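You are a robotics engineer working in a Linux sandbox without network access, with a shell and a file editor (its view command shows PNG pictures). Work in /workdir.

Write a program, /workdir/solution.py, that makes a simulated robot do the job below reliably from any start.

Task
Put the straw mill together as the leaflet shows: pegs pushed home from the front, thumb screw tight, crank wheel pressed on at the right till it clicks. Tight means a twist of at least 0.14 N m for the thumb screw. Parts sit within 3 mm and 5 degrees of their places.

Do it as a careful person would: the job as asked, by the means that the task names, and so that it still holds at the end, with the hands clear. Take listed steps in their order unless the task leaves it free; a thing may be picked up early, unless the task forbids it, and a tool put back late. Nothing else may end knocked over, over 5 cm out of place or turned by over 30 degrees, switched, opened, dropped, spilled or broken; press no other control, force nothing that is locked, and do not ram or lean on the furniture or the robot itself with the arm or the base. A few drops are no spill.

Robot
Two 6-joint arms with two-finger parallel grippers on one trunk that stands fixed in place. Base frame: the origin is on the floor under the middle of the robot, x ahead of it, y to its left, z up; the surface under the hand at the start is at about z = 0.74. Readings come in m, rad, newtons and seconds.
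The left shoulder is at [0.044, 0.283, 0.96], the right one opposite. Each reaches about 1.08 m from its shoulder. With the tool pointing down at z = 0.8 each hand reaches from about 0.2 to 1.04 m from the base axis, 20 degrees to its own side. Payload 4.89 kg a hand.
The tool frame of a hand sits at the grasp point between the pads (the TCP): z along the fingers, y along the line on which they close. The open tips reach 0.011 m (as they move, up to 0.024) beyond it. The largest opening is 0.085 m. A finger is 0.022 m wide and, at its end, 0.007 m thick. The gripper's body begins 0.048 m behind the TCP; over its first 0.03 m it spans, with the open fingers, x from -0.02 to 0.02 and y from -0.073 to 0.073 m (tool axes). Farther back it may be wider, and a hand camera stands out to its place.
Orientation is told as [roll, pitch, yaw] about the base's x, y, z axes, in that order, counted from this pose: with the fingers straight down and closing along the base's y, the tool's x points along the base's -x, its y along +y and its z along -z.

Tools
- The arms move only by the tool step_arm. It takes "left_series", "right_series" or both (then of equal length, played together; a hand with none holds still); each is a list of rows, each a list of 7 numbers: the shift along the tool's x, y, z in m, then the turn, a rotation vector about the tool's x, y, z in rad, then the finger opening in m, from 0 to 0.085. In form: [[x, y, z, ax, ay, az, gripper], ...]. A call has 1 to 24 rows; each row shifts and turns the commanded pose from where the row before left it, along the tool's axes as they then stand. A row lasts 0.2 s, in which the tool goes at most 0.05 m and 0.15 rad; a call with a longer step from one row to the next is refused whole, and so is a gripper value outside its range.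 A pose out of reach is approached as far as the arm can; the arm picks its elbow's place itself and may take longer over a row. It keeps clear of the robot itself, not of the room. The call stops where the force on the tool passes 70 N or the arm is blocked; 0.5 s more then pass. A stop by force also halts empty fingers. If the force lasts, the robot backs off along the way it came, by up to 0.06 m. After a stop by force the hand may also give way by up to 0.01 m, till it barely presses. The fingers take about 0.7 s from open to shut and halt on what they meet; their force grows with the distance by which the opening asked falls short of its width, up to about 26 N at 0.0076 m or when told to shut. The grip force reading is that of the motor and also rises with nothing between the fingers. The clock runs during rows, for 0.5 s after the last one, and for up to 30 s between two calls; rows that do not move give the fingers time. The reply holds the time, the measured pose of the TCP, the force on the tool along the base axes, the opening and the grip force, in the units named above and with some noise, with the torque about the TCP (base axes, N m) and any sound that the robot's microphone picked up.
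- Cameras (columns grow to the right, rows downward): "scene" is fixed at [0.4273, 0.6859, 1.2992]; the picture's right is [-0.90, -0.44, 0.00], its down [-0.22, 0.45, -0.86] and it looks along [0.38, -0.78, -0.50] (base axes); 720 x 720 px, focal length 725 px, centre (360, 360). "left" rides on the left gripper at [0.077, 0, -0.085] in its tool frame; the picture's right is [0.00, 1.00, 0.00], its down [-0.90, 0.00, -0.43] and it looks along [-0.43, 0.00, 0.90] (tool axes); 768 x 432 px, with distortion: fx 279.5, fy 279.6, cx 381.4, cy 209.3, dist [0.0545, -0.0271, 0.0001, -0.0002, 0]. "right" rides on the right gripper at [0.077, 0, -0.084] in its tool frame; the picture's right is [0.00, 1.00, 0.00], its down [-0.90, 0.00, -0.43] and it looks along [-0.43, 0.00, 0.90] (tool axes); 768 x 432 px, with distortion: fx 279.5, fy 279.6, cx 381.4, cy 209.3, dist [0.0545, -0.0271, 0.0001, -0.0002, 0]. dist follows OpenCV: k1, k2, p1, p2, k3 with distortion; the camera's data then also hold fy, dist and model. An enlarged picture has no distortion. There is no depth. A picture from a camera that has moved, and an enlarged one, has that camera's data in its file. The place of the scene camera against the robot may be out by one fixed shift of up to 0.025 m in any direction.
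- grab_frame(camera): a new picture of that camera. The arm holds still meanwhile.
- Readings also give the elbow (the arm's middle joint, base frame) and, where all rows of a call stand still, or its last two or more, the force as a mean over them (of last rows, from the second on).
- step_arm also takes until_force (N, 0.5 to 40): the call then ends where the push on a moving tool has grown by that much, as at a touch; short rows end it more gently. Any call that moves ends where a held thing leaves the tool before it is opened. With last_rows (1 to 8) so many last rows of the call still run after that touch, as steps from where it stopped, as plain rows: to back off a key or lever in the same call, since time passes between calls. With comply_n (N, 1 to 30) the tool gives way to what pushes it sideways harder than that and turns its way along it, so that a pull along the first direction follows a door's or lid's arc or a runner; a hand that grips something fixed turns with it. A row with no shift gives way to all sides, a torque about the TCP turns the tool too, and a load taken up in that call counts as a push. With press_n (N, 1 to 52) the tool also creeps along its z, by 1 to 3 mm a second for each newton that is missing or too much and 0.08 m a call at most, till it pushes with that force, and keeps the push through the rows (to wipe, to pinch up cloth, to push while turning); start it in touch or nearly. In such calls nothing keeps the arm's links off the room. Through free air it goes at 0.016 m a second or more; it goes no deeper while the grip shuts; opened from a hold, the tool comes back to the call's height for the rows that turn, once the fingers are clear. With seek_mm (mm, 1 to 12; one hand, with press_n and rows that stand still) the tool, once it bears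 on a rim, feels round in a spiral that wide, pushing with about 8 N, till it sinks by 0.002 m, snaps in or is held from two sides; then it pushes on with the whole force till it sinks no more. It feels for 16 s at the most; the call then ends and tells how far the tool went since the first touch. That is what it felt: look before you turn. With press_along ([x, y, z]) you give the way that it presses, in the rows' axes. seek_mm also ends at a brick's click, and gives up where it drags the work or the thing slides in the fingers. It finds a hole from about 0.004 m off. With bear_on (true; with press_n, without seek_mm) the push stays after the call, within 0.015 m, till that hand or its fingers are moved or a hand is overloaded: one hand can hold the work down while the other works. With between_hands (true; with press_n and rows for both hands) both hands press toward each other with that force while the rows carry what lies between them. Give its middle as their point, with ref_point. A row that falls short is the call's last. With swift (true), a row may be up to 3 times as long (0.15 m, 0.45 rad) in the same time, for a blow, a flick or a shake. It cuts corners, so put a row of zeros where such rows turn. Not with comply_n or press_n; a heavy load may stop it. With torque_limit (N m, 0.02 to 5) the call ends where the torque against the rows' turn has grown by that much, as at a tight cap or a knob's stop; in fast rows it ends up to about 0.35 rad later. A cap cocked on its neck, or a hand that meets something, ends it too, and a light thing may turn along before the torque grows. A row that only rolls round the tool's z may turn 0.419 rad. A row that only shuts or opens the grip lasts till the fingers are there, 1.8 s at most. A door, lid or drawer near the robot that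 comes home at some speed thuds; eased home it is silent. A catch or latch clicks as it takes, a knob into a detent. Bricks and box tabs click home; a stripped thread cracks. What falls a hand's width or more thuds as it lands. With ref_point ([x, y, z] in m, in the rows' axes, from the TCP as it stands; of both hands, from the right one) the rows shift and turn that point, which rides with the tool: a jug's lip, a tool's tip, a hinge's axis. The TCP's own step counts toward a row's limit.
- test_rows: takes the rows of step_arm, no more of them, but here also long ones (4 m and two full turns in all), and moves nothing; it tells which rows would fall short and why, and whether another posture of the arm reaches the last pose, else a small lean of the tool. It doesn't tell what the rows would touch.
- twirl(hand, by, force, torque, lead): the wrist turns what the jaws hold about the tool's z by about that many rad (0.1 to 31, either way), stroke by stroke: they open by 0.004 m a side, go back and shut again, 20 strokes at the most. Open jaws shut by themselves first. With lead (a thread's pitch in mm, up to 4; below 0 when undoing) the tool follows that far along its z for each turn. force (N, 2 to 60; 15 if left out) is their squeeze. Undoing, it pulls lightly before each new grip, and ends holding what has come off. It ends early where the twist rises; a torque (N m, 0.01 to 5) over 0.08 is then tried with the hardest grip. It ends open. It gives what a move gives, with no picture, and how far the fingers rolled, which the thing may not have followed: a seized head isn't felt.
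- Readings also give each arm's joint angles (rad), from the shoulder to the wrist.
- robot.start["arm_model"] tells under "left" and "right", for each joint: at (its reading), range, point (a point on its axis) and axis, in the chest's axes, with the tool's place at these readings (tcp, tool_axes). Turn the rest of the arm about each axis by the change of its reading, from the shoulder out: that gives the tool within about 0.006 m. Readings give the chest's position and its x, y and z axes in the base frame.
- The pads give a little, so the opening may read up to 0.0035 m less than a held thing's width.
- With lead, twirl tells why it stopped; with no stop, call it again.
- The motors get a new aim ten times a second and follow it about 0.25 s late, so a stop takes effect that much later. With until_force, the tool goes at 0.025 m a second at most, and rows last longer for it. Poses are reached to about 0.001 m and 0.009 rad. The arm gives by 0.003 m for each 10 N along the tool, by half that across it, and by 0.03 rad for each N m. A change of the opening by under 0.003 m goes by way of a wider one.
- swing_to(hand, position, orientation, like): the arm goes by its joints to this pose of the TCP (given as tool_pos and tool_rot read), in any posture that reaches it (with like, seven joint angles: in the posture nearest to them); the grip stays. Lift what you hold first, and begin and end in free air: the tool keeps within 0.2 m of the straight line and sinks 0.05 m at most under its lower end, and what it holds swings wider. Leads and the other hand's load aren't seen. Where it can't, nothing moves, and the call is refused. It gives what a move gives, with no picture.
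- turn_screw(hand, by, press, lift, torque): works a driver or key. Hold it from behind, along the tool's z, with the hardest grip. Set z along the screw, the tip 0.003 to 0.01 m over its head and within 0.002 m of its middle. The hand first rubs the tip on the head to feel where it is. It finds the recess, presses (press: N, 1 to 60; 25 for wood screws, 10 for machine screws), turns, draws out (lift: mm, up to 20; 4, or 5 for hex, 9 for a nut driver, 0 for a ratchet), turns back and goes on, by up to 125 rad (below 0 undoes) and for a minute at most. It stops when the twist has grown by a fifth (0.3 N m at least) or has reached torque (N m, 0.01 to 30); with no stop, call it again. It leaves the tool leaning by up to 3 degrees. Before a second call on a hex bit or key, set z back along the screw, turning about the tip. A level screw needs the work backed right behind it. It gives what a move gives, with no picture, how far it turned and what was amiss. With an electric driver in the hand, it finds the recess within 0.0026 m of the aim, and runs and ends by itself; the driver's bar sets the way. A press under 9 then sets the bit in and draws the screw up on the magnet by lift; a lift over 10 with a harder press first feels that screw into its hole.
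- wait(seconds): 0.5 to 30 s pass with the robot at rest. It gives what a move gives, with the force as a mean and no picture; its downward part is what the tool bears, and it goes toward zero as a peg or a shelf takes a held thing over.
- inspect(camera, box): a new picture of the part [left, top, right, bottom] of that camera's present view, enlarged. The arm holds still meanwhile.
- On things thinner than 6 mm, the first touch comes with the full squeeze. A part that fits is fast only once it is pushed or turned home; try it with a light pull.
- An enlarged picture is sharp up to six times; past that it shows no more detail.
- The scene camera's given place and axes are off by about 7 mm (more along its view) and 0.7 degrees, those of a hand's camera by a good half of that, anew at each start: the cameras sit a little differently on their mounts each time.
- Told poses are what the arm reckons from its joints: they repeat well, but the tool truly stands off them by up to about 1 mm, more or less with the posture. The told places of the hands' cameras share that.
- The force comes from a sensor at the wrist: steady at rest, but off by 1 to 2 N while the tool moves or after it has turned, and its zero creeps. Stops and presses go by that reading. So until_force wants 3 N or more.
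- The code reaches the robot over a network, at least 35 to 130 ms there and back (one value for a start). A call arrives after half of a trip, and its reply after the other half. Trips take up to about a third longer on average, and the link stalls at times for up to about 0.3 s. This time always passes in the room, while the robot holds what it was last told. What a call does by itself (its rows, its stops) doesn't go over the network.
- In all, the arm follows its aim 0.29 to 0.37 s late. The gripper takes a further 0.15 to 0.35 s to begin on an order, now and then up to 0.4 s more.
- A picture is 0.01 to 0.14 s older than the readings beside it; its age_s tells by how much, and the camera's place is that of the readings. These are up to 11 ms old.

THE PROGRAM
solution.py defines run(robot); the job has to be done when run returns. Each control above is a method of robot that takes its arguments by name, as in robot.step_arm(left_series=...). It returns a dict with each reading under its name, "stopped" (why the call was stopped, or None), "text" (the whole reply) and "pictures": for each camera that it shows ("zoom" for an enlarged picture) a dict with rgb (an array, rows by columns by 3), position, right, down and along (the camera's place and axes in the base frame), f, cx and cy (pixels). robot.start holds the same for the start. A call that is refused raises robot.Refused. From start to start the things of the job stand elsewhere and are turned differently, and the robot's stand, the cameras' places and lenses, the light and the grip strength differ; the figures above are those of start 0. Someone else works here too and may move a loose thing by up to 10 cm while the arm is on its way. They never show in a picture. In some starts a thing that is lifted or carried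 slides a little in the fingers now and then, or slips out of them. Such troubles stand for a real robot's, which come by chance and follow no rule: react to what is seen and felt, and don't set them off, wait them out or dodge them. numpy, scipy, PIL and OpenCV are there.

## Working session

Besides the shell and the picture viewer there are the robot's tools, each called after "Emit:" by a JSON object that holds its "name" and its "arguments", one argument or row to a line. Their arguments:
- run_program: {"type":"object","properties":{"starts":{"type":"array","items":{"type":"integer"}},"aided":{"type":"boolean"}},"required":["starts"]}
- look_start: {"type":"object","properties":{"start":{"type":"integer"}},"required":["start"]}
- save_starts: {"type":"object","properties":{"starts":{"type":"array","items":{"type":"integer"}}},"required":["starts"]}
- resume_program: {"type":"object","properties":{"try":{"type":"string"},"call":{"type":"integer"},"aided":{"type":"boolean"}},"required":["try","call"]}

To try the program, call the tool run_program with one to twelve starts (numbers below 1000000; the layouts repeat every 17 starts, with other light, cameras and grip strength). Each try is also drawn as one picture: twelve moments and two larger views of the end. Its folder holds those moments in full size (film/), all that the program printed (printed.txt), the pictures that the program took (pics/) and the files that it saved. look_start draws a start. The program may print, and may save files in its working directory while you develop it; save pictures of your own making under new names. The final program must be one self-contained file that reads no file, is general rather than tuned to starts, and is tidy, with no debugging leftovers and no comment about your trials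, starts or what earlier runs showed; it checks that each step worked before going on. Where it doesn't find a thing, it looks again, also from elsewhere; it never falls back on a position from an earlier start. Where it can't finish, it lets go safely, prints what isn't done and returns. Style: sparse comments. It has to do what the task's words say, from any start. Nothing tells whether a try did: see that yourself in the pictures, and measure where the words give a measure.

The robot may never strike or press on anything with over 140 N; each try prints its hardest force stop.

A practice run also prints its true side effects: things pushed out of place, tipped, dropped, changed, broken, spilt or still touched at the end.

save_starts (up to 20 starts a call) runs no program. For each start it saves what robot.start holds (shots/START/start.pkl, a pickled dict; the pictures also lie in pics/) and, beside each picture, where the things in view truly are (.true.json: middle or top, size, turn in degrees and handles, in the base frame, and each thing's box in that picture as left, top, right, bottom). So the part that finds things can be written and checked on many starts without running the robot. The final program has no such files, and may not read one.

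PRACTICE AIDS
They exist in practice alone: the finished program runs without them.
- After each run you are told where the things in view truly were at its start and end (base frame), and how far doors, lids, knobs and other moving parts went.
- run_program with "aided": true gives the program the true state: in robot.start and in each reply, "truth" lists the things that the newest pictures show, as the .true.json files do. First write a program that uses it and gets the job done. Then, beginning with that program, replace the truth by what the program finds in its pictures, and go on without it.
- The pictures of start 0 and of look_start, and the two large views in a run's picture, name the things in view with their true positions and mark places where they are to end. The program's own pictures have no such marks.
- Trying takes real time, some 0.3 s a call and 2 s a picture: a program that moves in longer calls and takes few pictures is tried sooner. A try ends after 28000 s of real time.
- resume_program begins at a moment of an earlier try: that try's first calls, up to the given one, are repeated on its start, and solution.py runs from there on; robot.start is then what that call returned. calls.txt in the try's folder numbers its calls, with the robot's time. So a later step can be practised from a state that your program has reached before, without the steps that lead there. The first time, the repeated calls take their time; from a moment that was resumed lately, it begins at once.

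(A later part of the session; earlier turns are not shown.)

View /workdir/views/a.png

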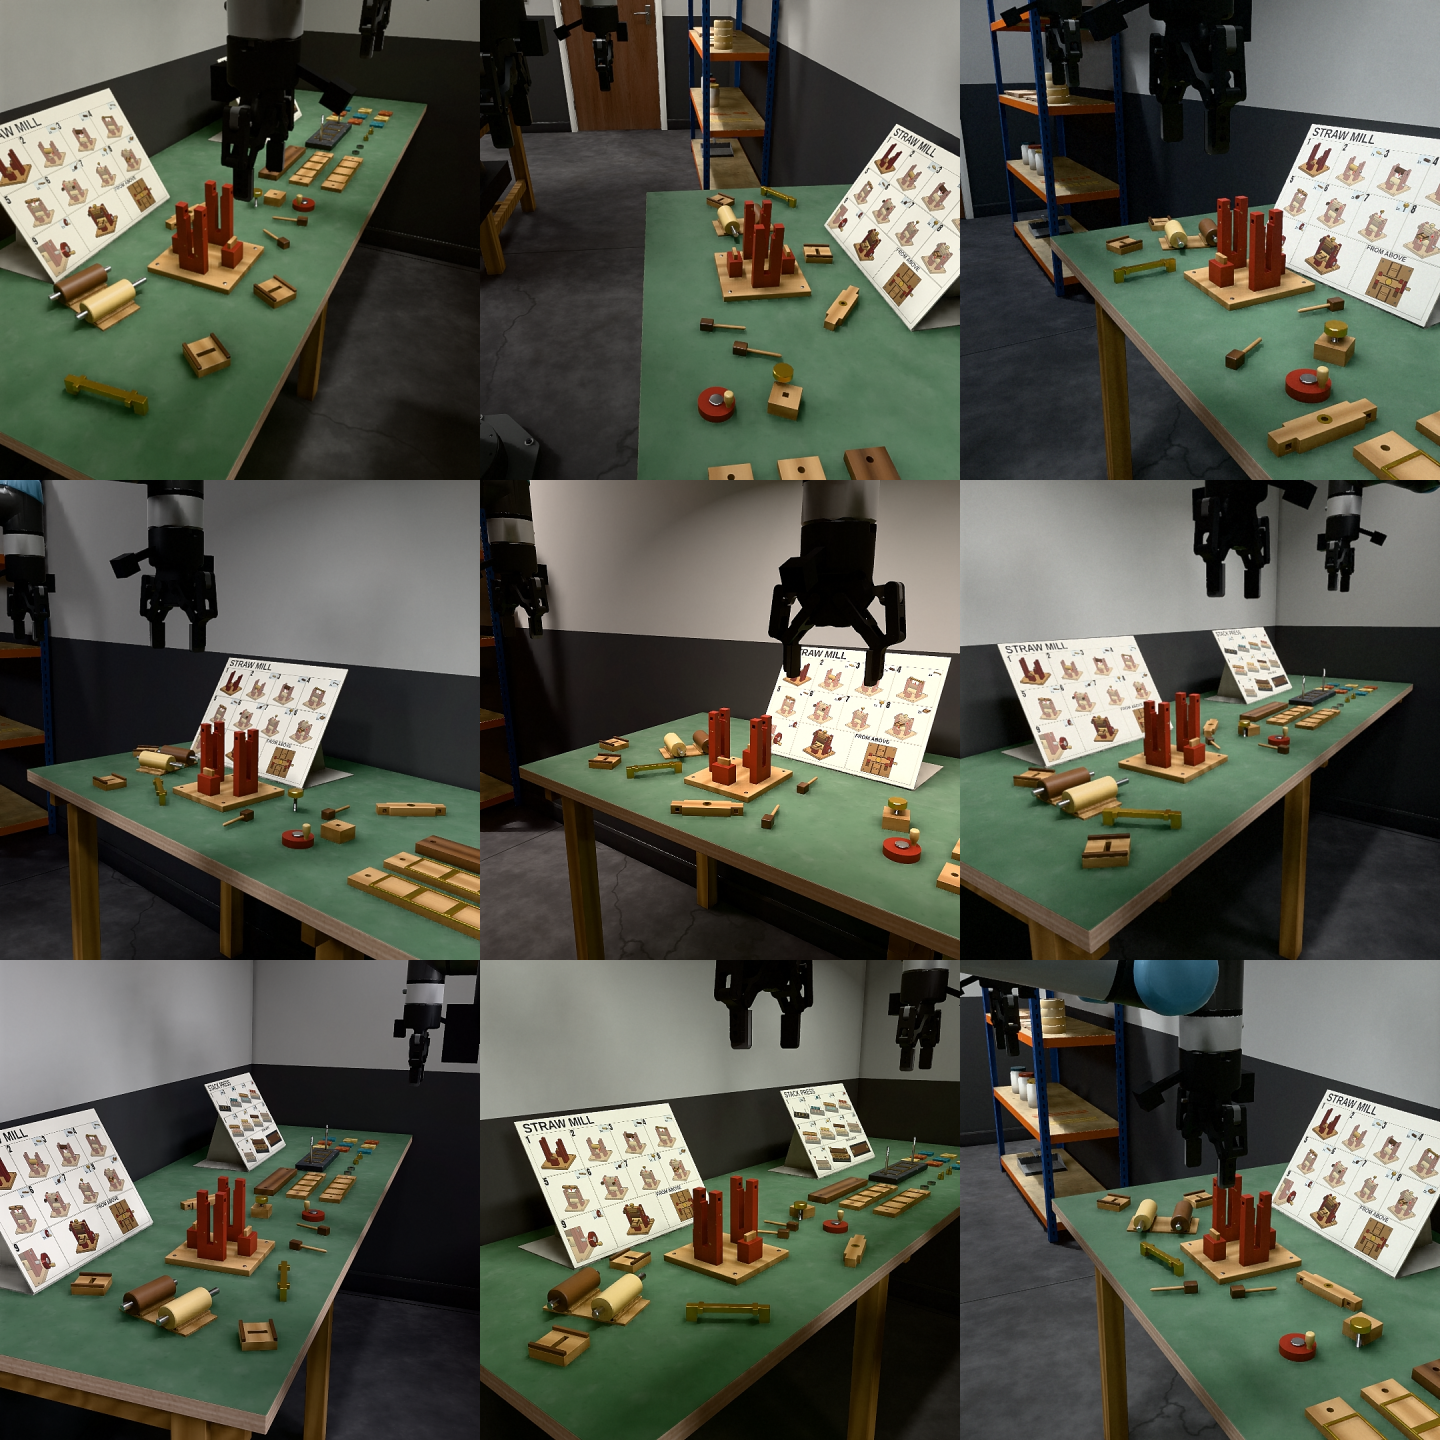

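View /workdir/views/b.png

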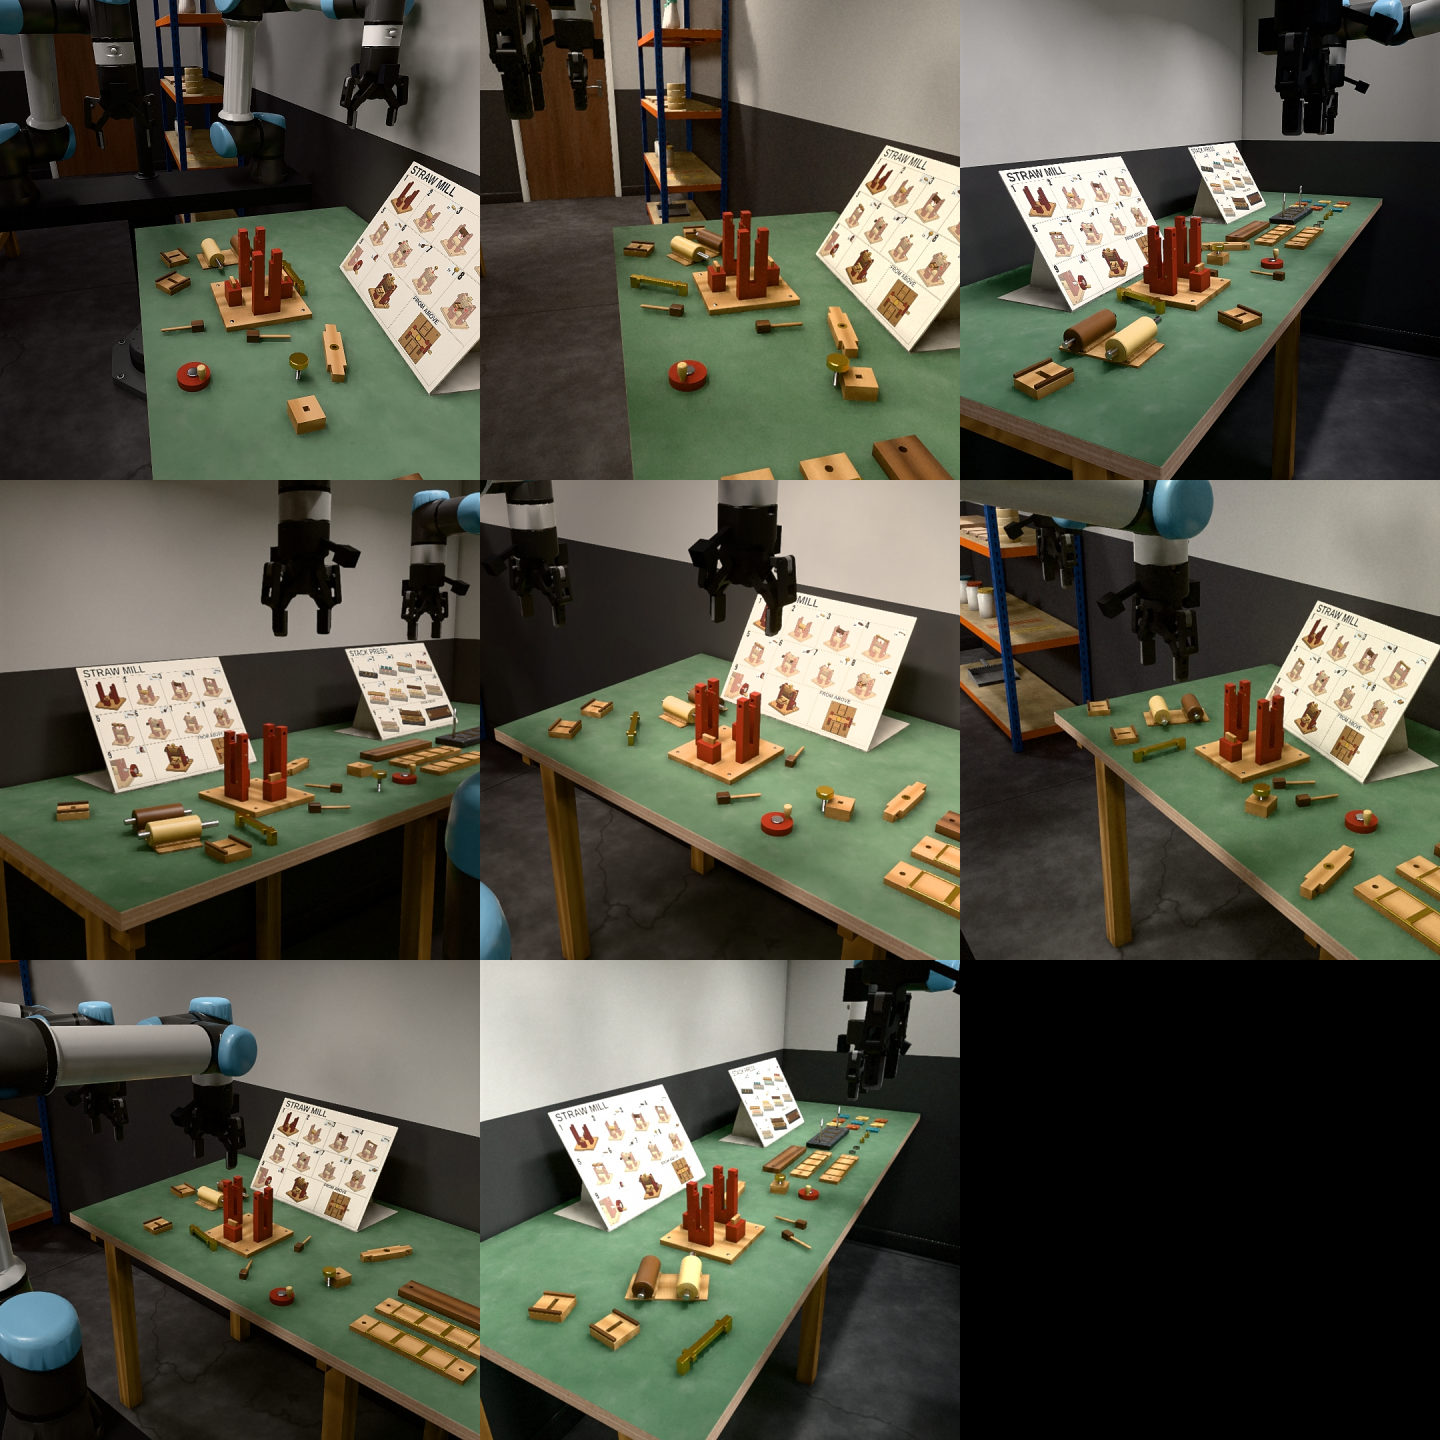

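Emit:
{"name": "look_start", "arguments": {
  "start": 9
}}

```text
clock: 0.0
left_tool_pos: [0.6198, 0.4773, 1.092]
left_tool_rot: [0.0, 0.0, 0.0]
left_ft_force: [0.0, 0.0, 0.0]
left_moment: [0.0, 0.0, 0.0]
left_width: 0.0853
left_gripper_force: 0.0
left_joint angles: [-0.342, 0.134, 0.0, 1.557, 1.693, 1.571, -0.344]
left_elbow: [0.1159, 0.433, 1.3811]
right_tool_pos: [0.5584, -0.0498, 1.067]
right_tool_rot: [0.002, 0.0, 0.0]
right_ft_force: [0.0, 0.0, 0.0]
right_moment: [0.0, 0.0, 0.0]
right_width: 0.0853
right_gripper_force: 0.0
right_joint angles: [0.421, 0.283, 0.0, 1.44, 1.723, 1.571, 0.422]
right_elbow: [0.165, -0.3651, 1.368]
chest position: [0.0001, 0.0001, 0.96]
chest axes: [[1.0, -0.0002, 0.0], [0.0002, 1.0, 0.0], [0.0, 0.0, 1.0]]
pictures: runs/002_start9/pics/000_scene.png, runs/002_start9/pics/000_right.png, runs/002_start9/pics/000_left.png
```

View /workdir/runs/002_start9/pics/000_scene.png

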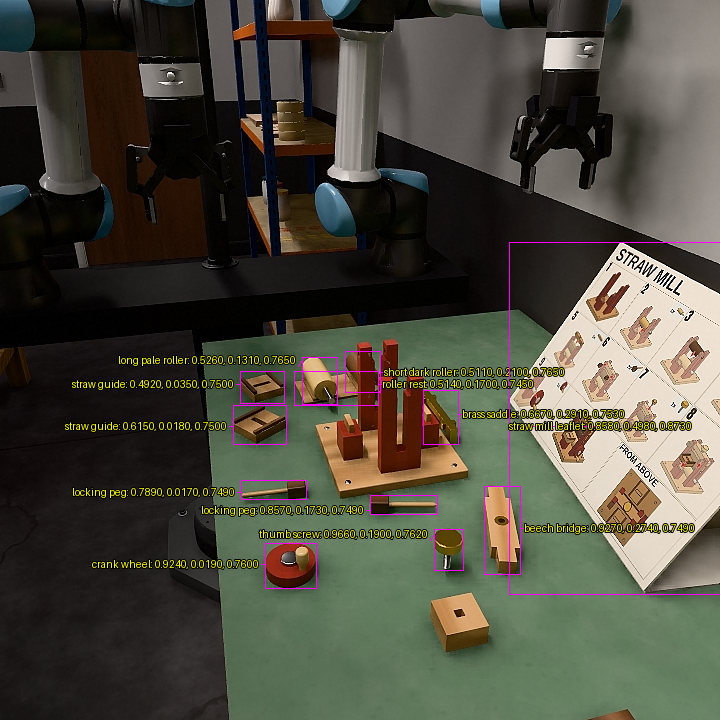

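Emit:
{"name": "save_starts", "arguments": {
  "starts": [17,18,26,43,60,1009,20000,999999]
}}

```text
shots/17: start.pkl, pics/000_scene.true.json, pics/000_right.true.json, pics/000_left.true.json
shots/18: start.pkl, pics/000_scene.true.json, pics/000_right.true.json, pics/000_left.true.json
shots/26: start.pkl, pics/000_scene.true.json, pics/000_right.true.json, pics/000_left.true.json
shots/43: start.pkl, pics/000_scene.true.json, pics/000_right.true.json, pics/000_left.true.json
shots/60: start.pkl, pics/000_scene.true.json, pics/000_right.true.json, pics/000_left.true.json
shots/1009: start.pkl, pics/000_scene.true.json, pics/000_right.true.json, pics/000_left.true.json
shots/20000: start.pkl, pics/000_scene.true.json, pics/000_right.true.json, pics/000_left.true.json
shots/999999: start.pkl, pics/000_scene.true.json, pics/000_right.true.json, pics/000_left.true.json
```

```bash
cd /workdir; cat > dev/m2.py <<'E'
import pickle, json, numpy as np, cv2
for s in [0,17,9,26,43,60,1009,20000,999999]:
    d=pickle.load(open(f'shots/{s}/start.pkl','rb'))
    T={}
    for c in ['scene','left','right']:
        for t in json.load(open(f'shots/{s}/pics/000_{c}.true.json'))['things']:
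            T[(t['name'],tuple(t['centre']))]=t
    print(s,s%17,d['left_tool_pos'],d['right_tool_pos'],d['pictures']['scene']['position'],len(T))
    for c in ['left','right']:
        p=d['pictures'][c]; print('   ',c,np.round(p['position']-d[c+'_tool_pos'],4),p['along'],p['right'],p['f'],p['cx'],p['cy'],p.get('dist'),p.get('model'),p['rgb'].shape)
    for k in sorted(T)[:3]: t=T[k]; print('    ',t['name'],t['centre'],t['size'],t['yaw'],t['tilt'],t['foot_top_z'])
for s in range(17):
    d=pickle.load(open(f'shots/{s}/start.pkl','rb'))
    for c in ['left']:
        p=d['pictures'][c]; print(s,c,np.round(p['position']-d[c+'_tool_pos'],4),p['along'],p['right'],p['f'],p['cx'],p['cy'],p.get('dist'),p.get('model'),p['rgb'].shape)
ims=[]
for s in range(17):
    d=pickle.load(open(f'shots/{s}/start.pkl','rb'))
    ims.append(cv2.resize(d['pictures']['left']['rgb'][:,:,::-1],(512,288),interpolation=cv2.INTER_AREA))
ims.append(ims[0]*0)
cv2.imwrite('views/a.png',np.vstack([np.hstack(ims[i*3:i*3+3]) for i in range(6)]))
E
python3 dev/m2.py
```

```text
0 0 [0.6253, 0.2186, 1.0624] [0.6142, -0.2823, 1.1337] [0.4273 0.6859 1.2992] 11
    left [-0.0775  0.0016  0.0853] [ 0.4302 -0.0018 -0.9028] [ 0.0014  1.     -0.0013] 279.5 381.4 209.3 [ 0.0545 -0.0271  0.0001 -0.0002  0.    ] radial (432, 768, 3)
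    right [-0.0767  0.001   0.085 ] [ 0.4307 -0.0022 -0.9025] [ 0.0016  1.     -0.0018] 279.5 381.4 209.3 [ 0.0545 -0.0271  0.0001 -0.0002  0.    ] radial (432, 768, 3)
     beech bridge [0.97, -0.178, 0.749] [0.136, 0.032, 0.018] -105.0 0 [0.74, 0.758]
     brass saddle [0.795, 0.348, 0.753] [0.126, 0.022, 0.026] 6.0 0 [0.74, 0.765]
     crank wheel [0.745, -0.356, 0.76] [0.056, 0.056, 0.04] 71.0 0 [0.74, 0.78]
17 0 [0.5135, 0.2242, 1.1241] [0.5243, -0.1981, 1.1098] [ 0.1189 -0.9344  1.3659] 10
    left [-0.0753  0.0004  0.0851] [ 4.304e-01 -6.000e-04 -9.026e-01] [2.2e-03 1.0e+00 4.0e-04] 279.5 381.4 209.3 [ 0.0545 -0.0271  0.0001 -0.0002  0.    ] radial (432, 768, 3)
    right [-0.0762 -0.0001  0.0851] [ 4.311e-01  6.000e-04 -9.023e-01] [0.0015 1.     0.0014] 279.5 381.4 209.3 [ 0.0545 -0.0271  0.0001 -0.0002  0.    ] radial (432, 768, 3)
     beech bridge [0.97, -0.178, 0.749] [0.136, 0.032, 0.018] -105.0 0 [0.74, 0.758]
     brass saddle [0.795, 0.348, 0.753] [0.126, 0.022, 0.026] 6.0 0 [0.74, 0.765]
     crank wheel [0.745, -0.356, 0.76] [0.056, 0.056, 0.04] 71.0 0 [0.74, 0.78]
9 9 [0.6198, 0.4773, 1.092] [0.5584, -0.0498, 1.067] [ 1.4627 -0.0455  1.2705] 12
    left [-0.0759  0.0007  0.0844] [ 4.284e-01  7.000e-04 -9.036e-01] [6.e-04 1.e+00 1.e-03] 279.5 381.4 209.3 [ 0.0545 -0.0271  0.0001 -0.0002  0.    ] radial (432, 768, 3)
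    right [-0.0767  0.      0.0849] [ 0.4287  0.0017 -0.9034] [1.0e-04 1.0e+00 1.9e-03] 279.5 381.4 209.3 [ 0.0545 -0.0271  0.0001 -0.0002  0.    ] radial (432, 768, 3)
     beech bridge [0.927, 0.274, 0.749] [0.136, 0.032, 0.018] -19.0 0 [0.74, 0.758]
     brass saddle [0.667, 0.291, 0.753] [0.126, 0.022, 0.026] -179.0 0 [0.74, 0.765]
     crank wheel [0.924, 0.019, 0.76] [0.056, 0.056, 0.04] 36.0 0 [0.74, 0.78]
26 9 [0.5294, 0.4155, 1.0856] [0.5518, -0.1014, 1.0521] [ 1.5214 -0.135   1.0806] 12
    left [-0.0759 -0.0008  0.085 ] [ 4.301e-01 -5.000e-04 -9.028e-01] [3.e-03 1.e+00 8.e-04] 279.5 381.4 209.3 [ 0.0545 -0.0271  0.0001 -0.0002  0.    ] radial (432, 768, 3)
    right [-0.077  -0.0005  0.085 ] [ 0.4321  0.0018 -0.9018] [0.003  1.     0.0034] 279.5 381.4 209.3 [ 0.0545 -0.0271  0.0001 -0.0002  0.    ] radial (432, 768, 3)
     beech bridge [0.927, 0.274, 0.749] [0.136, 0.032, 0.018] -19.0 0 [0.74, 0.758]
     brass saddle [0.667, 0.291, 0.753] [0.126, 0.022, 0.026] -179.0 0 [0.74, 0.765]
     crank wheel [0.924, 0.019, 0.76] [0.056, 0.056, 0.04] 36.0 0 [0.74, 0.78]
43 9 [0.6618, 0.4273, 1.0903] [0.5517, -0.0993, 1.1199] [ 1.4914 -0.1648  1.153 ] 11
    left [-0.0761  0.0006  0.0851] [ 0.4305  0.0018 -0.9027] [-2.4e-03  1.0e+00  9.0e-04] 279.5 381.4 209.3 [ 0.0545 -0.0271  0.0001 -0.0002  0.    ] radial (432, 768, 3)
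    right [-0.0765  0.0001  0.0852] [ 0.4301  0.0015 -0.9028] [-1.8e-03  1.0e+00  8.0e-04] 279.5 381.4 209.3 [ 0.0545 -0.0271  0.0001 -0.0002  0.    ] radial (432, 768, 3)
     beech bridge [0.927, 0.274, 0.749] [0.136, 0.032, 0.018] -19.0 0 [0.74, 0.758]
     brass saddle [0.667, 0.291, 0.753] [0.126, 0.022, 0.026] -179.0 0 [0.74, 0.765]
     crank wheel [0.924, 0.02, 0.76] [0.056, 0.056, 0.04] 36.0 0 [0.74, 0.78]
60 9 [0.5192, 0.3531, 1.1453] [0.548, -0.1164, 1.0986] [ 1.5177 -0.1115  1.1378] 11
    left [-0.0777  0.0012  0.0847] [ 4.309e-01 -9.000e-04 -9.024e-01] [ 2.1e-03  1.0e+00 -1.0e-04] 279.5 381.4 209.3 [ 0.0545 -0.0271  0.0001 -0.0002  0.    ] radial (432, 768, 3)
    right [-0.0767  0.0007  0.0848] [ 4.311e-01  4.000e-04 -9.023e-01] [0.0023 1.     0.0015] 279.5 381.4 209.3 [ 0.0545 -0.0271  0.0001 -0.0002  0.    ] radial (432, 768, 3)
     beech bridge [0.927, 0.274, 0.749] [0.136, 0.032, 0.018] -19.0 0 [0.74, 0.758]
     brass saddle [0.667, 0.291, 0.753] [0.126, 0.022, 0.026] -179.0 0 [0.74, 0.765]
     crank wheel [0.924, 0.019, 0.76] [0.056, 0.056, 0.04] 36.0 0 [0.74, 0.78]
1009 6 [0.553, 0.0922, 1.1291] [0.6297, -0.4659, 1.085] [ 0.5305 -0.9607  1.1297] 12
    left [-0.0774 -0.0006  0.0852] [ 0.4293 -0.0029 -0.9031] [ 3.0e-04  1.0e+00 -3.1e-03] 279.5 381.4 209.3 [ 0.0545 -0.0271  0.0001 -0.0002  0.    ] radial (432, 768, 3)
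    right [-0.0778  0.0002  0.0851] [ 0.4321 -0.0019 -0.9018] [ 0.0016  1.     -0.0013] 279.5 381.4 209.3 [ 0.0545 -0.0271  0.0001 -0.0002  0.    ] radial (432, 768, 3)
     beaded caul [0.76, -0.705, 0.747] [0.254, 0.056, 0.014] -90.0 0 [0.74, 0.754]
     beech bridge [1.06, -0.437, 0.749] [0.136, 0.032, 0.018] -122.0 0 [0.74, 0.758]
     brass saddle [0.727, -0.028, 0.753] [0.126, 0.022, 0.026] 105.0 0 [0.74, 0.765]
20000 8 [0.5321, 0.1758, 1.0906] [0.5646, -0.302, 1.09] [0.2362 0.6152 1.1205] 10
    left [-0.0765 -0.0012  0.0851] [ 4.291e-01 -7.000e-04 -9.033e-01] [-0.001   1.     -0.0013] 279.5 381.4 209.3 [ 0.0545 -0.0271  0.0001 -0.0002  0.    ] radial (432, 768, 3)
    right [-0.0771 -0.0002  0.0851] [ 4.298e-01 -7.000e-04 -9.029e-01] [-8.0e-04  1.0e+00 -1.2e-03] 279.5 381.4 209.3 [ 0.0545 -0.0271  0.0001 -0.0002  0.    ] radial (432, 768, 3)
     beech bridge [0.957, -0.228, 0.749] [0.136, 0.032, 0.018] 102.0 0 [0.74, 0.758]
     brass saddle [0.739, 0.008, 0.753] [0.126, 0.022, 0.026] 103.0 0 [0.74, 0.765]
     crank wheel [0.808, -0.35, 0.76] [0.056, 0.056, 0.04] -66.0 0 [0.74, 0.78]
999999 8 [0.5802, 0.2386, 1.1005] [0.5578, -0.2682, 1.0821] [0.1132 0.8561 1.4412] 11
    left [-0.076  -0.0005  0.0851] [ 4.295e-01 -2.000e-04 -9.031e-01] [ 0.e+00  1.e+00 -1.e-04] 279.5 381.4 209.3 [ 0.0545 -0.0271  0.0001 -0.0002  0.    ] radial (432, 768, 3)
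    right [-0.077  -0.0001  0.0847] [ 4.308e-01 -2.000e-04 -9.025e-01] [1.8e-03 1.0e+00 6.0e-04] 279.5 381.4 209.3 [ 0.0545 -0.0271  0.0001 -0.0002  0.    ] radial (432, 768, 3)
     beech bridge [0.957, -0.228, 0.749] [0.136, 0.032, 0.018] 102.0 0 [0.74, 0.758]
     brass saddle [0.739, 0.008, 0.753] [0.126, 0.022, 0.026] 103.0 0 [0.74, 0.765]
     crank wheel [0.808, -0.351, 0.76] [0.056, 0.056, 0.04] -66.0 0 [0.74, 0.78]
0 left [-0.0775  0.0016  0.0853] [ 0.4302 -0.0018 -0.9028] [ 0.0014  1.     -0.0013] 279.5 381.4 209.3 [ 0.0545 -0.0271  0.0001 -0.0002  0.    ] radial (432, 768, 3)
1 left [-0.0761 -0.0011  0.0847] [ 4.299e-01 -7.000e-04 -9.029e-01] [ 0.e+00  1.e+00 -8.e-04] 279.5 381.4 209.3 [ 0.0545 -0.0271  0.0001 -0.0002  0.    ] radial (432, 768, 3)
2 left [-0.0759  0.0014  0.0853] [ 0.4298  0.0018 -0.9029] [-0.001   1.      0.0015] 279.5 381.4 209.3 [ 0.0545 -0.0271  0.0001 -0.0002  0.    ] radial (432, 768, 3)
3 left [-0.0756 -0.0006  0.0848] [ 4.319e-01 -1.000e-04 -9.019e-01] [1.e-03 1.e+00 4.e-04] 279.5 381.4 209.3 [ 0.0545 -0.0271  0.0001 -0.0002  0.    ] radial (432, 768, 3)
4 left [-0.0783  0.0002  0.0852] [ 4.312e-01  1.000e-04 -9.023e-01] [3.e-04 1.e+00 2.e-04] 279.5 381.4 209.3 [ 0.0545 -0.0271  0.0001 -0.0002  0.    ] radial (432, 768, 3)
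5 left [-0.0781  0.0007  0.0846] [ 4.305e-01  7.000e-04 -9.026e-01] [-1.e-03  1.e+00  4.e-04] 279.5 381.4 209.3 [ 0.0545 -0.0271  0.0001 -0.0002  0.    ] radial (432, 768, 3)
6 left [-0.0753  0.0004  0.085 ] [ 4.305e-01 -5.000e-04 -9.025e-01] [-6.e-04  1.e+00 -9.e-04] 279.5 381.4 209.3 [ 0.0545 -0.0271  0.0001 -0.0002  0.    ] radial (432, 768, 3)
7 left [-0.0778  0.0009  0.0851] [ 0.4306 -0.     -0.9026] [-0.e+00  1.e+00 -1.e-04] 279.5 381.4 209.3 [ 0.0545 -0.0271  0.0001 -0.0002  0.    ] radial (432, 768, 3)
8 left [-0.0786  0.0009  0.0851] [ 4.294e-01 -7.000e-04 -9.031e-01] [ 7.e-04  1.e+00 -6.e-04] 279.5 381.4 209.3 [ 0.0545 -0.0271  0.0001 -0.0002  0.    ] radial (432, 768, 3)
9 left [-0.0759  0.0007  0.0844] [ 4.284e-01  7.000e-04 -9.036e-01] [6.e-04 1.e+00 1.e-03] 279.5 381.4 209.3 [ 0.0545 -0.0271  0.0001 -0.0002  0.    ] radial (432, 768, 3)
10 left [-0.0763 -0.001   0.0851] [ 4.294e-01 -9.000e-04 -9.031e-01] [ 1.e-03  1.e+00 -5.e-04] 279.5 381.4 209.3 [ 0.0545 -0.0271  0.0001 -0.0002  0.    ] radial (432, 768, 3)
11 left [-0.0767  0.0014  0.085 ] [ 0.4305 -0.001  -0.9025] [ 6.e-04  1.e+00 -7.e-04] 279.5 381.4 209.3 [ 0.0545 -0.0271  0.0001 -0.0002  0.    ] radial (432, 768, 3)
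12 left [-0.0758 -0.0007  0.0852] [ 4.302e-01  3.000e-04 -9.027e-01] [1.e-03 1.e+00 8.e-04] 279.5 381.4 209.3 [ 0.0545 -0.0271  0.0001 -0.0002  0.    ] radial (432, 768, 3)
13 left [-0.0779 -0.0006  0.0848] [ 0.4316 -0.0025 -0.9021] [ 0.      1.     -0.0027] 279.5 381.4 209.3 [ 0.0545 -0.0271  0.0001 -0.0002  0.    ] radial (432, 768, 3)
14 left [-0.0777  0.0006  0.085 ] [ 4.301e-01 -6.000e-04 -9.028e-01] [1.8e-03 1.0e+00 2.0e-04] 279.5 381.4 209.3 [ 0.0545 -0.0271  0.0001 -0.0002  0.    ] radial (432, 768, 3)
15 left [-0.0782  0.0006  0.0851] [ 4.296e-01 -1.000e-04 -9.031e-01] [ 3.e-04  1.e+00 -0.e+00] 279.5 381.4 209.3 [ 0.0545 -0.0271  0.0001 -0.0002  0.    ] radial (432, 768, 3)
16 left [-0.0761 -0.0008  0.085 ] [ 4.321e-01 -8.000e-04 -9.018e-01] [ 9.e-04  1.e+00 -5.e-04] 279.5 381.4 209.3 [ 0.0545 -0.0271  0.0001 -0.0002  0.    ] radial (432, 768, 3)
```

View /workdir/views/a.png

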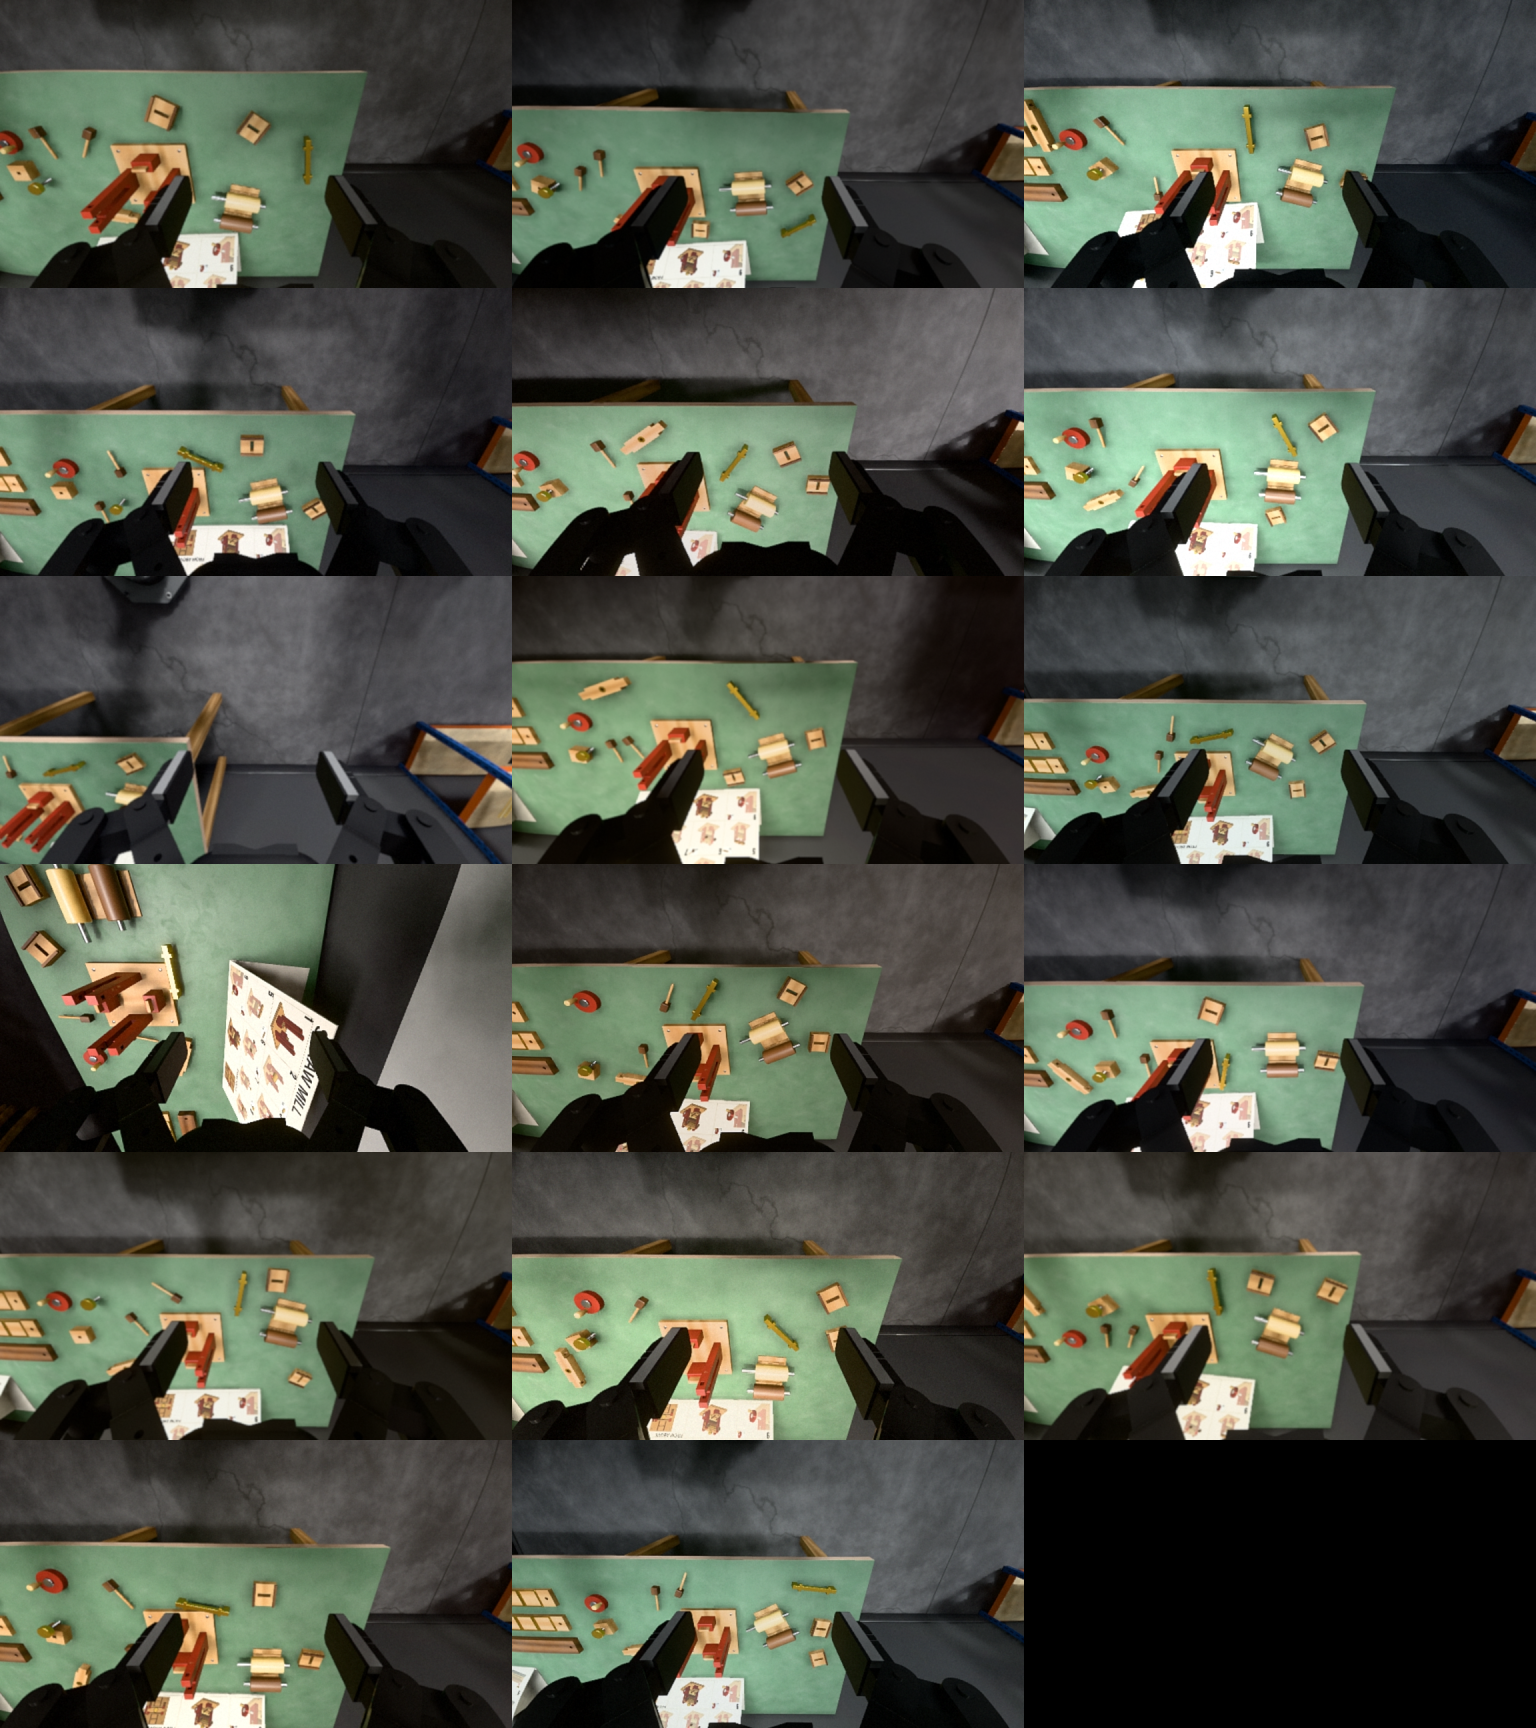

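```bash
cd /workdir; cat > solution.py <<'E'
import numpy as np, pickle
def run(robot):
    print([m for m in dir(robot) if not m.startswith('_')])
    print(robot.start.get('truth'))
    for box in ([440,170,720,450],[510,195,630,315],[600,195,720,315],[480,280,600,400],[590,290,710,410],[460,345,580,465],[560,365,680,485],[320,280,540,500]):
        r=robot.inspect(camera='scene',box=box)
        print(r['text'], {k:{a:(b if a!='rgb' else b.shape) for a,b in p.items()} for k,p in r['pictures'].items()})
    print(r.keys()); print(r.get('truth'))
E
```

```text
(no output)
```

Emit:
{"name": "run_program", "arguments": {
  "starts": [2],
  "aided": true
}}

```text
start 2: the program ran to its end; ended at 1 s after 8 calls; force stops 0; side effects: none; picture: runs/004_start2/film.png
truly, at the start (base frame, m): long pale roller middle [0.824, 0.19, 0.765], turned 78.0 degrees; short dark roller middle [0.904, 0.175, 0.765], turned 68.0 degrees; brass saddle middle [0.69, 0.048, 0.753], turned 2.0 degrees; beech bridge middle [0.681, -0.484, 0.749], turned 179.0 degrees; locking peg middle [0.879, -0.238, 0.749], turned 84.0 degrees; straw guide middle [0.713, 0.222, 0.75], turned -73.0 degrees; locking peg middle [0.697, -0.301, 0.749], turned -63.0 degrees; straw guide middle [0.854, 0.34, 0.75], turned -15.0 degrees; thumb screw middle [0.804, -0.359, 0.766], turned -150.0 degrees; crank wheel middle [0.718, -0.409, 0.76], turned -75.0 degrees; screw block middle [0.804, -0.359, 0.752], turned -60.0 degrees; beaded caul middle [0.71, -0.655, 0.747], turned -90.0 degrees
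truly, at the end (base frame, m): long pale roller middle [0.824, 0.19, 0.765], turned 78.0 degrees; short dark roller middle [0.904, 0.175, 0.765], turned 68.0 degrees; brass saddle middle [0.69, 0.048, 0.753], turned 2.0 degrees; beech bridge middle [0.681, -0.484, 0.749], turned 179.0 degrees; locking peg middle [0.879, -0.238, 0.749], turned 84.0 degrees; straw guide middle [0.713, 0.222, 0.75], turned -73.0 degrees; locking peg middle [0.697, -0.301, 0.749], turned -63.0 degrees; straw guide middle [0.854, 0.34, 0.75], turned -15.0 degrees; thumb screw middle [0.804, -0.359, 0.766], turned -150.0 degrees; crank wheel middle [0.718, -0.409, 0.76], turned -75.0 degrees; screw block middle [0.804, -0.359, 0.752], turned -60.0 degrees; beaded caul middle [0.71, -0.655, 0.747], turned -90.0 degrees
0, 'age_s': 0.091, 'rgb': (720, 720, 3)}}
6.00 times; it has an f, cx and cy of its own {'zoom': {'position': array([ 0.3079, -0.8902,  1.1469]), 'right': array([ 0.8818, -0.4717,  0.    ]), 'down': array([-0.1514, -0.283 , -0.9471]), 'along': array([ 0.4467,  0.8351, -0.3209]), 'f': 4960.8, 'cx': -1200.0, 'cy': -30.0, 'age_s': 0.095, 'rgb': (720, 720, 3)}}
3.27 times; it has an f, cx and cy of its own {'zoom': {'position': array([ 0.3079, -0.8902,  1.1469]), 'right': array([ 0.8818, -0.4717,  0.    ]), 'down': array([-0.1514, -0.283 , -0.9471]), 'along': array([ 0.4467,  0.8351, -0.3209]), 'f': 2705.9, 'cx': 130.9, 'cy': 261.8, 'age_s': 0.098, 'rgb': (720, 720, 3)}}
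dict_keys(['stopped', 'text', '3.27 times; it has an f, cx and cy of its own', 'truth', 'pictures'])
[{'name': 'long pale roller', 'centre': [0.824, 0.19, 0.765], 'size': [0.04, 0.04, 0.147], 'yaw': 78.0, 'tilt': 90, 'foot_top_z': [0.745, 0.785]}, {'name': 'short dark roller', 'centre': [0.904, 0.175, 0.765], 'size': [0.04, 0.04, 0.128], 'yaw': 68.0, 'tilt': 90, 'foot_top_z': [0.745, 0.785]}, {'name': 'brass saddle', 'centre': [0.69, 0.048, 0.753], 'size': [0.126, 0.022, 0.026], 'yaw': 2.0, 'tilt': 0, 'foot_top_z': [0.74, 0.765]}, {'name': 'beech bridge', 'centre': [0.681, -0.484, 0.749], 'size': [0.136, 0.032, 0.018], 'yaw': 179.0, 'tilt': 0, 'foot_top_z': [0.74, 0.758]}, {'name': 'locking peg', 'centre': [0.879, -0.238, 0.749], 'size': [0.018, 0.084, 0.018], 'yaw': 84.0, 'tilt': 0, 'foot_top_z': [0.74, 0.758]}, {'name': 'straw guide', 'centre': [0.713, 0.222, 0.75], 'size': [0.054, 0.06, 0.021], 'yaw': -73.0, 'tilt': 0, 'foot_top_z': [0.74, 0.761]}, {'name': 'locking peg', 'centre': [0.697, -0.301, 0.749], 'size': [0.018, 0.084, 0.018], 'yaw': -63.0, 'tilt': 0, 'foot_top_z': [0.74, 0.758]}, {'name': 'straw guide', 'centre': [0.854, 0.34, 0.75], 'size': [0.054, 0.06, 0.021], 'yaw': -15.0, 'tilt': 0, 'foot_top_z': [0.74, 0.761]}, {'name': 'thumb screw', 'centre': [0.804, -0.359, 0.766], 'size': [0.032, 0.032, 0.044], 'yaw': -150.0, 'tilt': 0, 'foot_top_z': [0.744, 0.788]}, {'name': 'crank wheel', 'centre': [0.718, -0.409, 0.76], 'size': [0.056, 0.056, 0.04], 'yaw': -75.0, 'tilt': 0, 'foot_top_z': [0.74, 0.78]}, {'name': 'screw block', 'centre': [0.804, -0.359, 0.752], 'size': [0.044, 0.044, 0.024], 'yaw': -60.0, 'tilt': 0, 'foot_top_z': [0.74, 0.764]}, {'name': 'beaded caul', 'centre': [0.71, -0.655, 0.747], 'size': [0.254, 0.056, 0.014], 'yaw': -90.0, 'tilt': 0, 'foot_top_z':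 [0.74, 0.754]}]
```

```bash
cd /workdir; ls runs/004_start2 runs/004_start2/*/; head -c 1500 runs/004_start2/printed.txt; cat runs/004_start2/calls.txt; cat > dev/mont.py <<'E'
import sys, cv2, numpy as np
out,cols,w=sys.argv[1],int(sys.argv[2]),int(sys.argv[3])
ims=[cv2.imread(f) for f in sys.argv[4:]]
ims=[cv2.resize(i,(w,int(i.shape[0]*w/i.shape[1])),interpolation=cv2.INTER_AREA) for i in ims]
h=max(i.shape[0] for i in ims)
ims=[cv2.copyMakeBorder(i,0,h-i.shape[0],0,0,cv2.BORDER_CONSTANT) for i in ims]
for i,f in zip(ims,sys.argv[4:]): cv2.putText(i,f.split('/')[-1][:-4],(3,14),0,0.45,(0,255,255),1)
while len(ims)%cols: ims.append(ims[0]*0)
cv2.imwrite(out,np.vstack([np.hstack(ims[i:i+cols]) for i in range(0,len(ims),cols)]))
E
python3 dev/mont.py views/a.png 2 720 runs/004_start2/pics/00[2-5]*.png;python3 dev/mont.py views/b.png 2 720 runs/004_start2/pics/00[1678]*.png
```

```text
runs/004_start2:
calls.txt
film
film.png
pics
printed.txt
solution.py

runs/004_start2/film/:
00_0s.png
01_0s.png
02_0s.png
03_0s.png
04_0s.png
05_0s.png
06_1s.png
07_1s.png
08_1s.png
09_1s.png
10_1s.png
11_1s.png

runs/004_start2/pics/:
000_left.json
000_left.png
000_right.json
000_right.png
000_scene.json
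000_scene.png
001_zoom.json
001_zoom.png
002_zoom.json
002_zoom.png
003_zoom.json
003_zoom.png
004_zoom.json
004_zoom.png
005_zoom.json
005_zoom.png
006_zoom.json
006_zoom.png
007_zoom.json
007_zoom.png
008_zoom.json
008_zoom.png
['Refused', 'start']
[{'name': 'long pale roller', 'centre': [0.824, 0.19, 0.765], 'size': [0.04, 0.04, 0.147], 'yaw': 78.0, 'tilt': 90, 'foot_top_z': [0.745, 0.785]}, {'name': 'short dark roller', 'centre': [0.904, 0.175, 0.765], 'size': [0.04, 0.04, 0.128], 'yaw': 68.0, 'tilt': 90, 'foot_top_z': [0.745, 0.785]}, {'name': 'brass saddle', 'centre': [0.69, 0.048, 0.753], 'size': [0.126, 0.022, 0.026], 'yaw': 2.0, 'tilt': 0, 'foot_top_z': [0.74, 0.765]}, {'name': 'beech bridge', 'centre': [0.681, -0.484, 0.749], 'size': [0.136, 0.032, 0.018], 'yaw': 179.0, 'tilt': 0, 'foot_top_z': [0.74, 0.758]}, {'name': 'locking peg', 'centre': [0.879, -0.238, 0.749], 'size': [0.018, 0.084, 0.018], 'yaw': 84.0, 'tilt': 0, 'foot_top_z': [0.74, 0.758]}, {'name': 'straw guide', 'centre': [0.713, 0.222, 0.75], 'size': [0.054, 0.06, 0.021], 'yaw': -73.0, 'tilt': 0, 'foot_top_z': [0.74, 0.761]}, {'name': 'locking peg', 'centre': [0.697, -0.301, 0.749], 'size': [0.018, 0.084, 0.018], 'yaw': -63.0, 'tilt': 0, 'foot_top_z': [0.74, 0.758]}, {'name': 'straw guide', 'centre': [0.854, 0.34, 0.75], 'size': [0.054, 0.06, 0.021], 'yaw': -15.0, 'tilt': 0, 'foot_top_z': [0.74, 0.761]}, {'name': 'thumb screw', 'centre': [0.804, -0.359, 0.766], 'size': [0.032, 0.032, 0.044], 'yaw': -150.0, 'tilt': 0, 'foot_top_z': [0.744, 0.788]}, {'name': 'crank wheel', 'centre': [0.718, -0.409, 0.76], 'size': [0.056, 0.056, 0.04], 'yaw': -75.0, 'tilt': 0, 'foot_top_z': [0.74, 0.78]}, {'name': 'screw block', 'centre': [0.804, -1 0.1 s inspect
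2 0.2 s inspect
3 0.2 s inspect
4 0.3 s inspect
5 0.4 s inspect
6 0.4 s inspect
7 0.5 s inspect
8 0.6 s inspect
```

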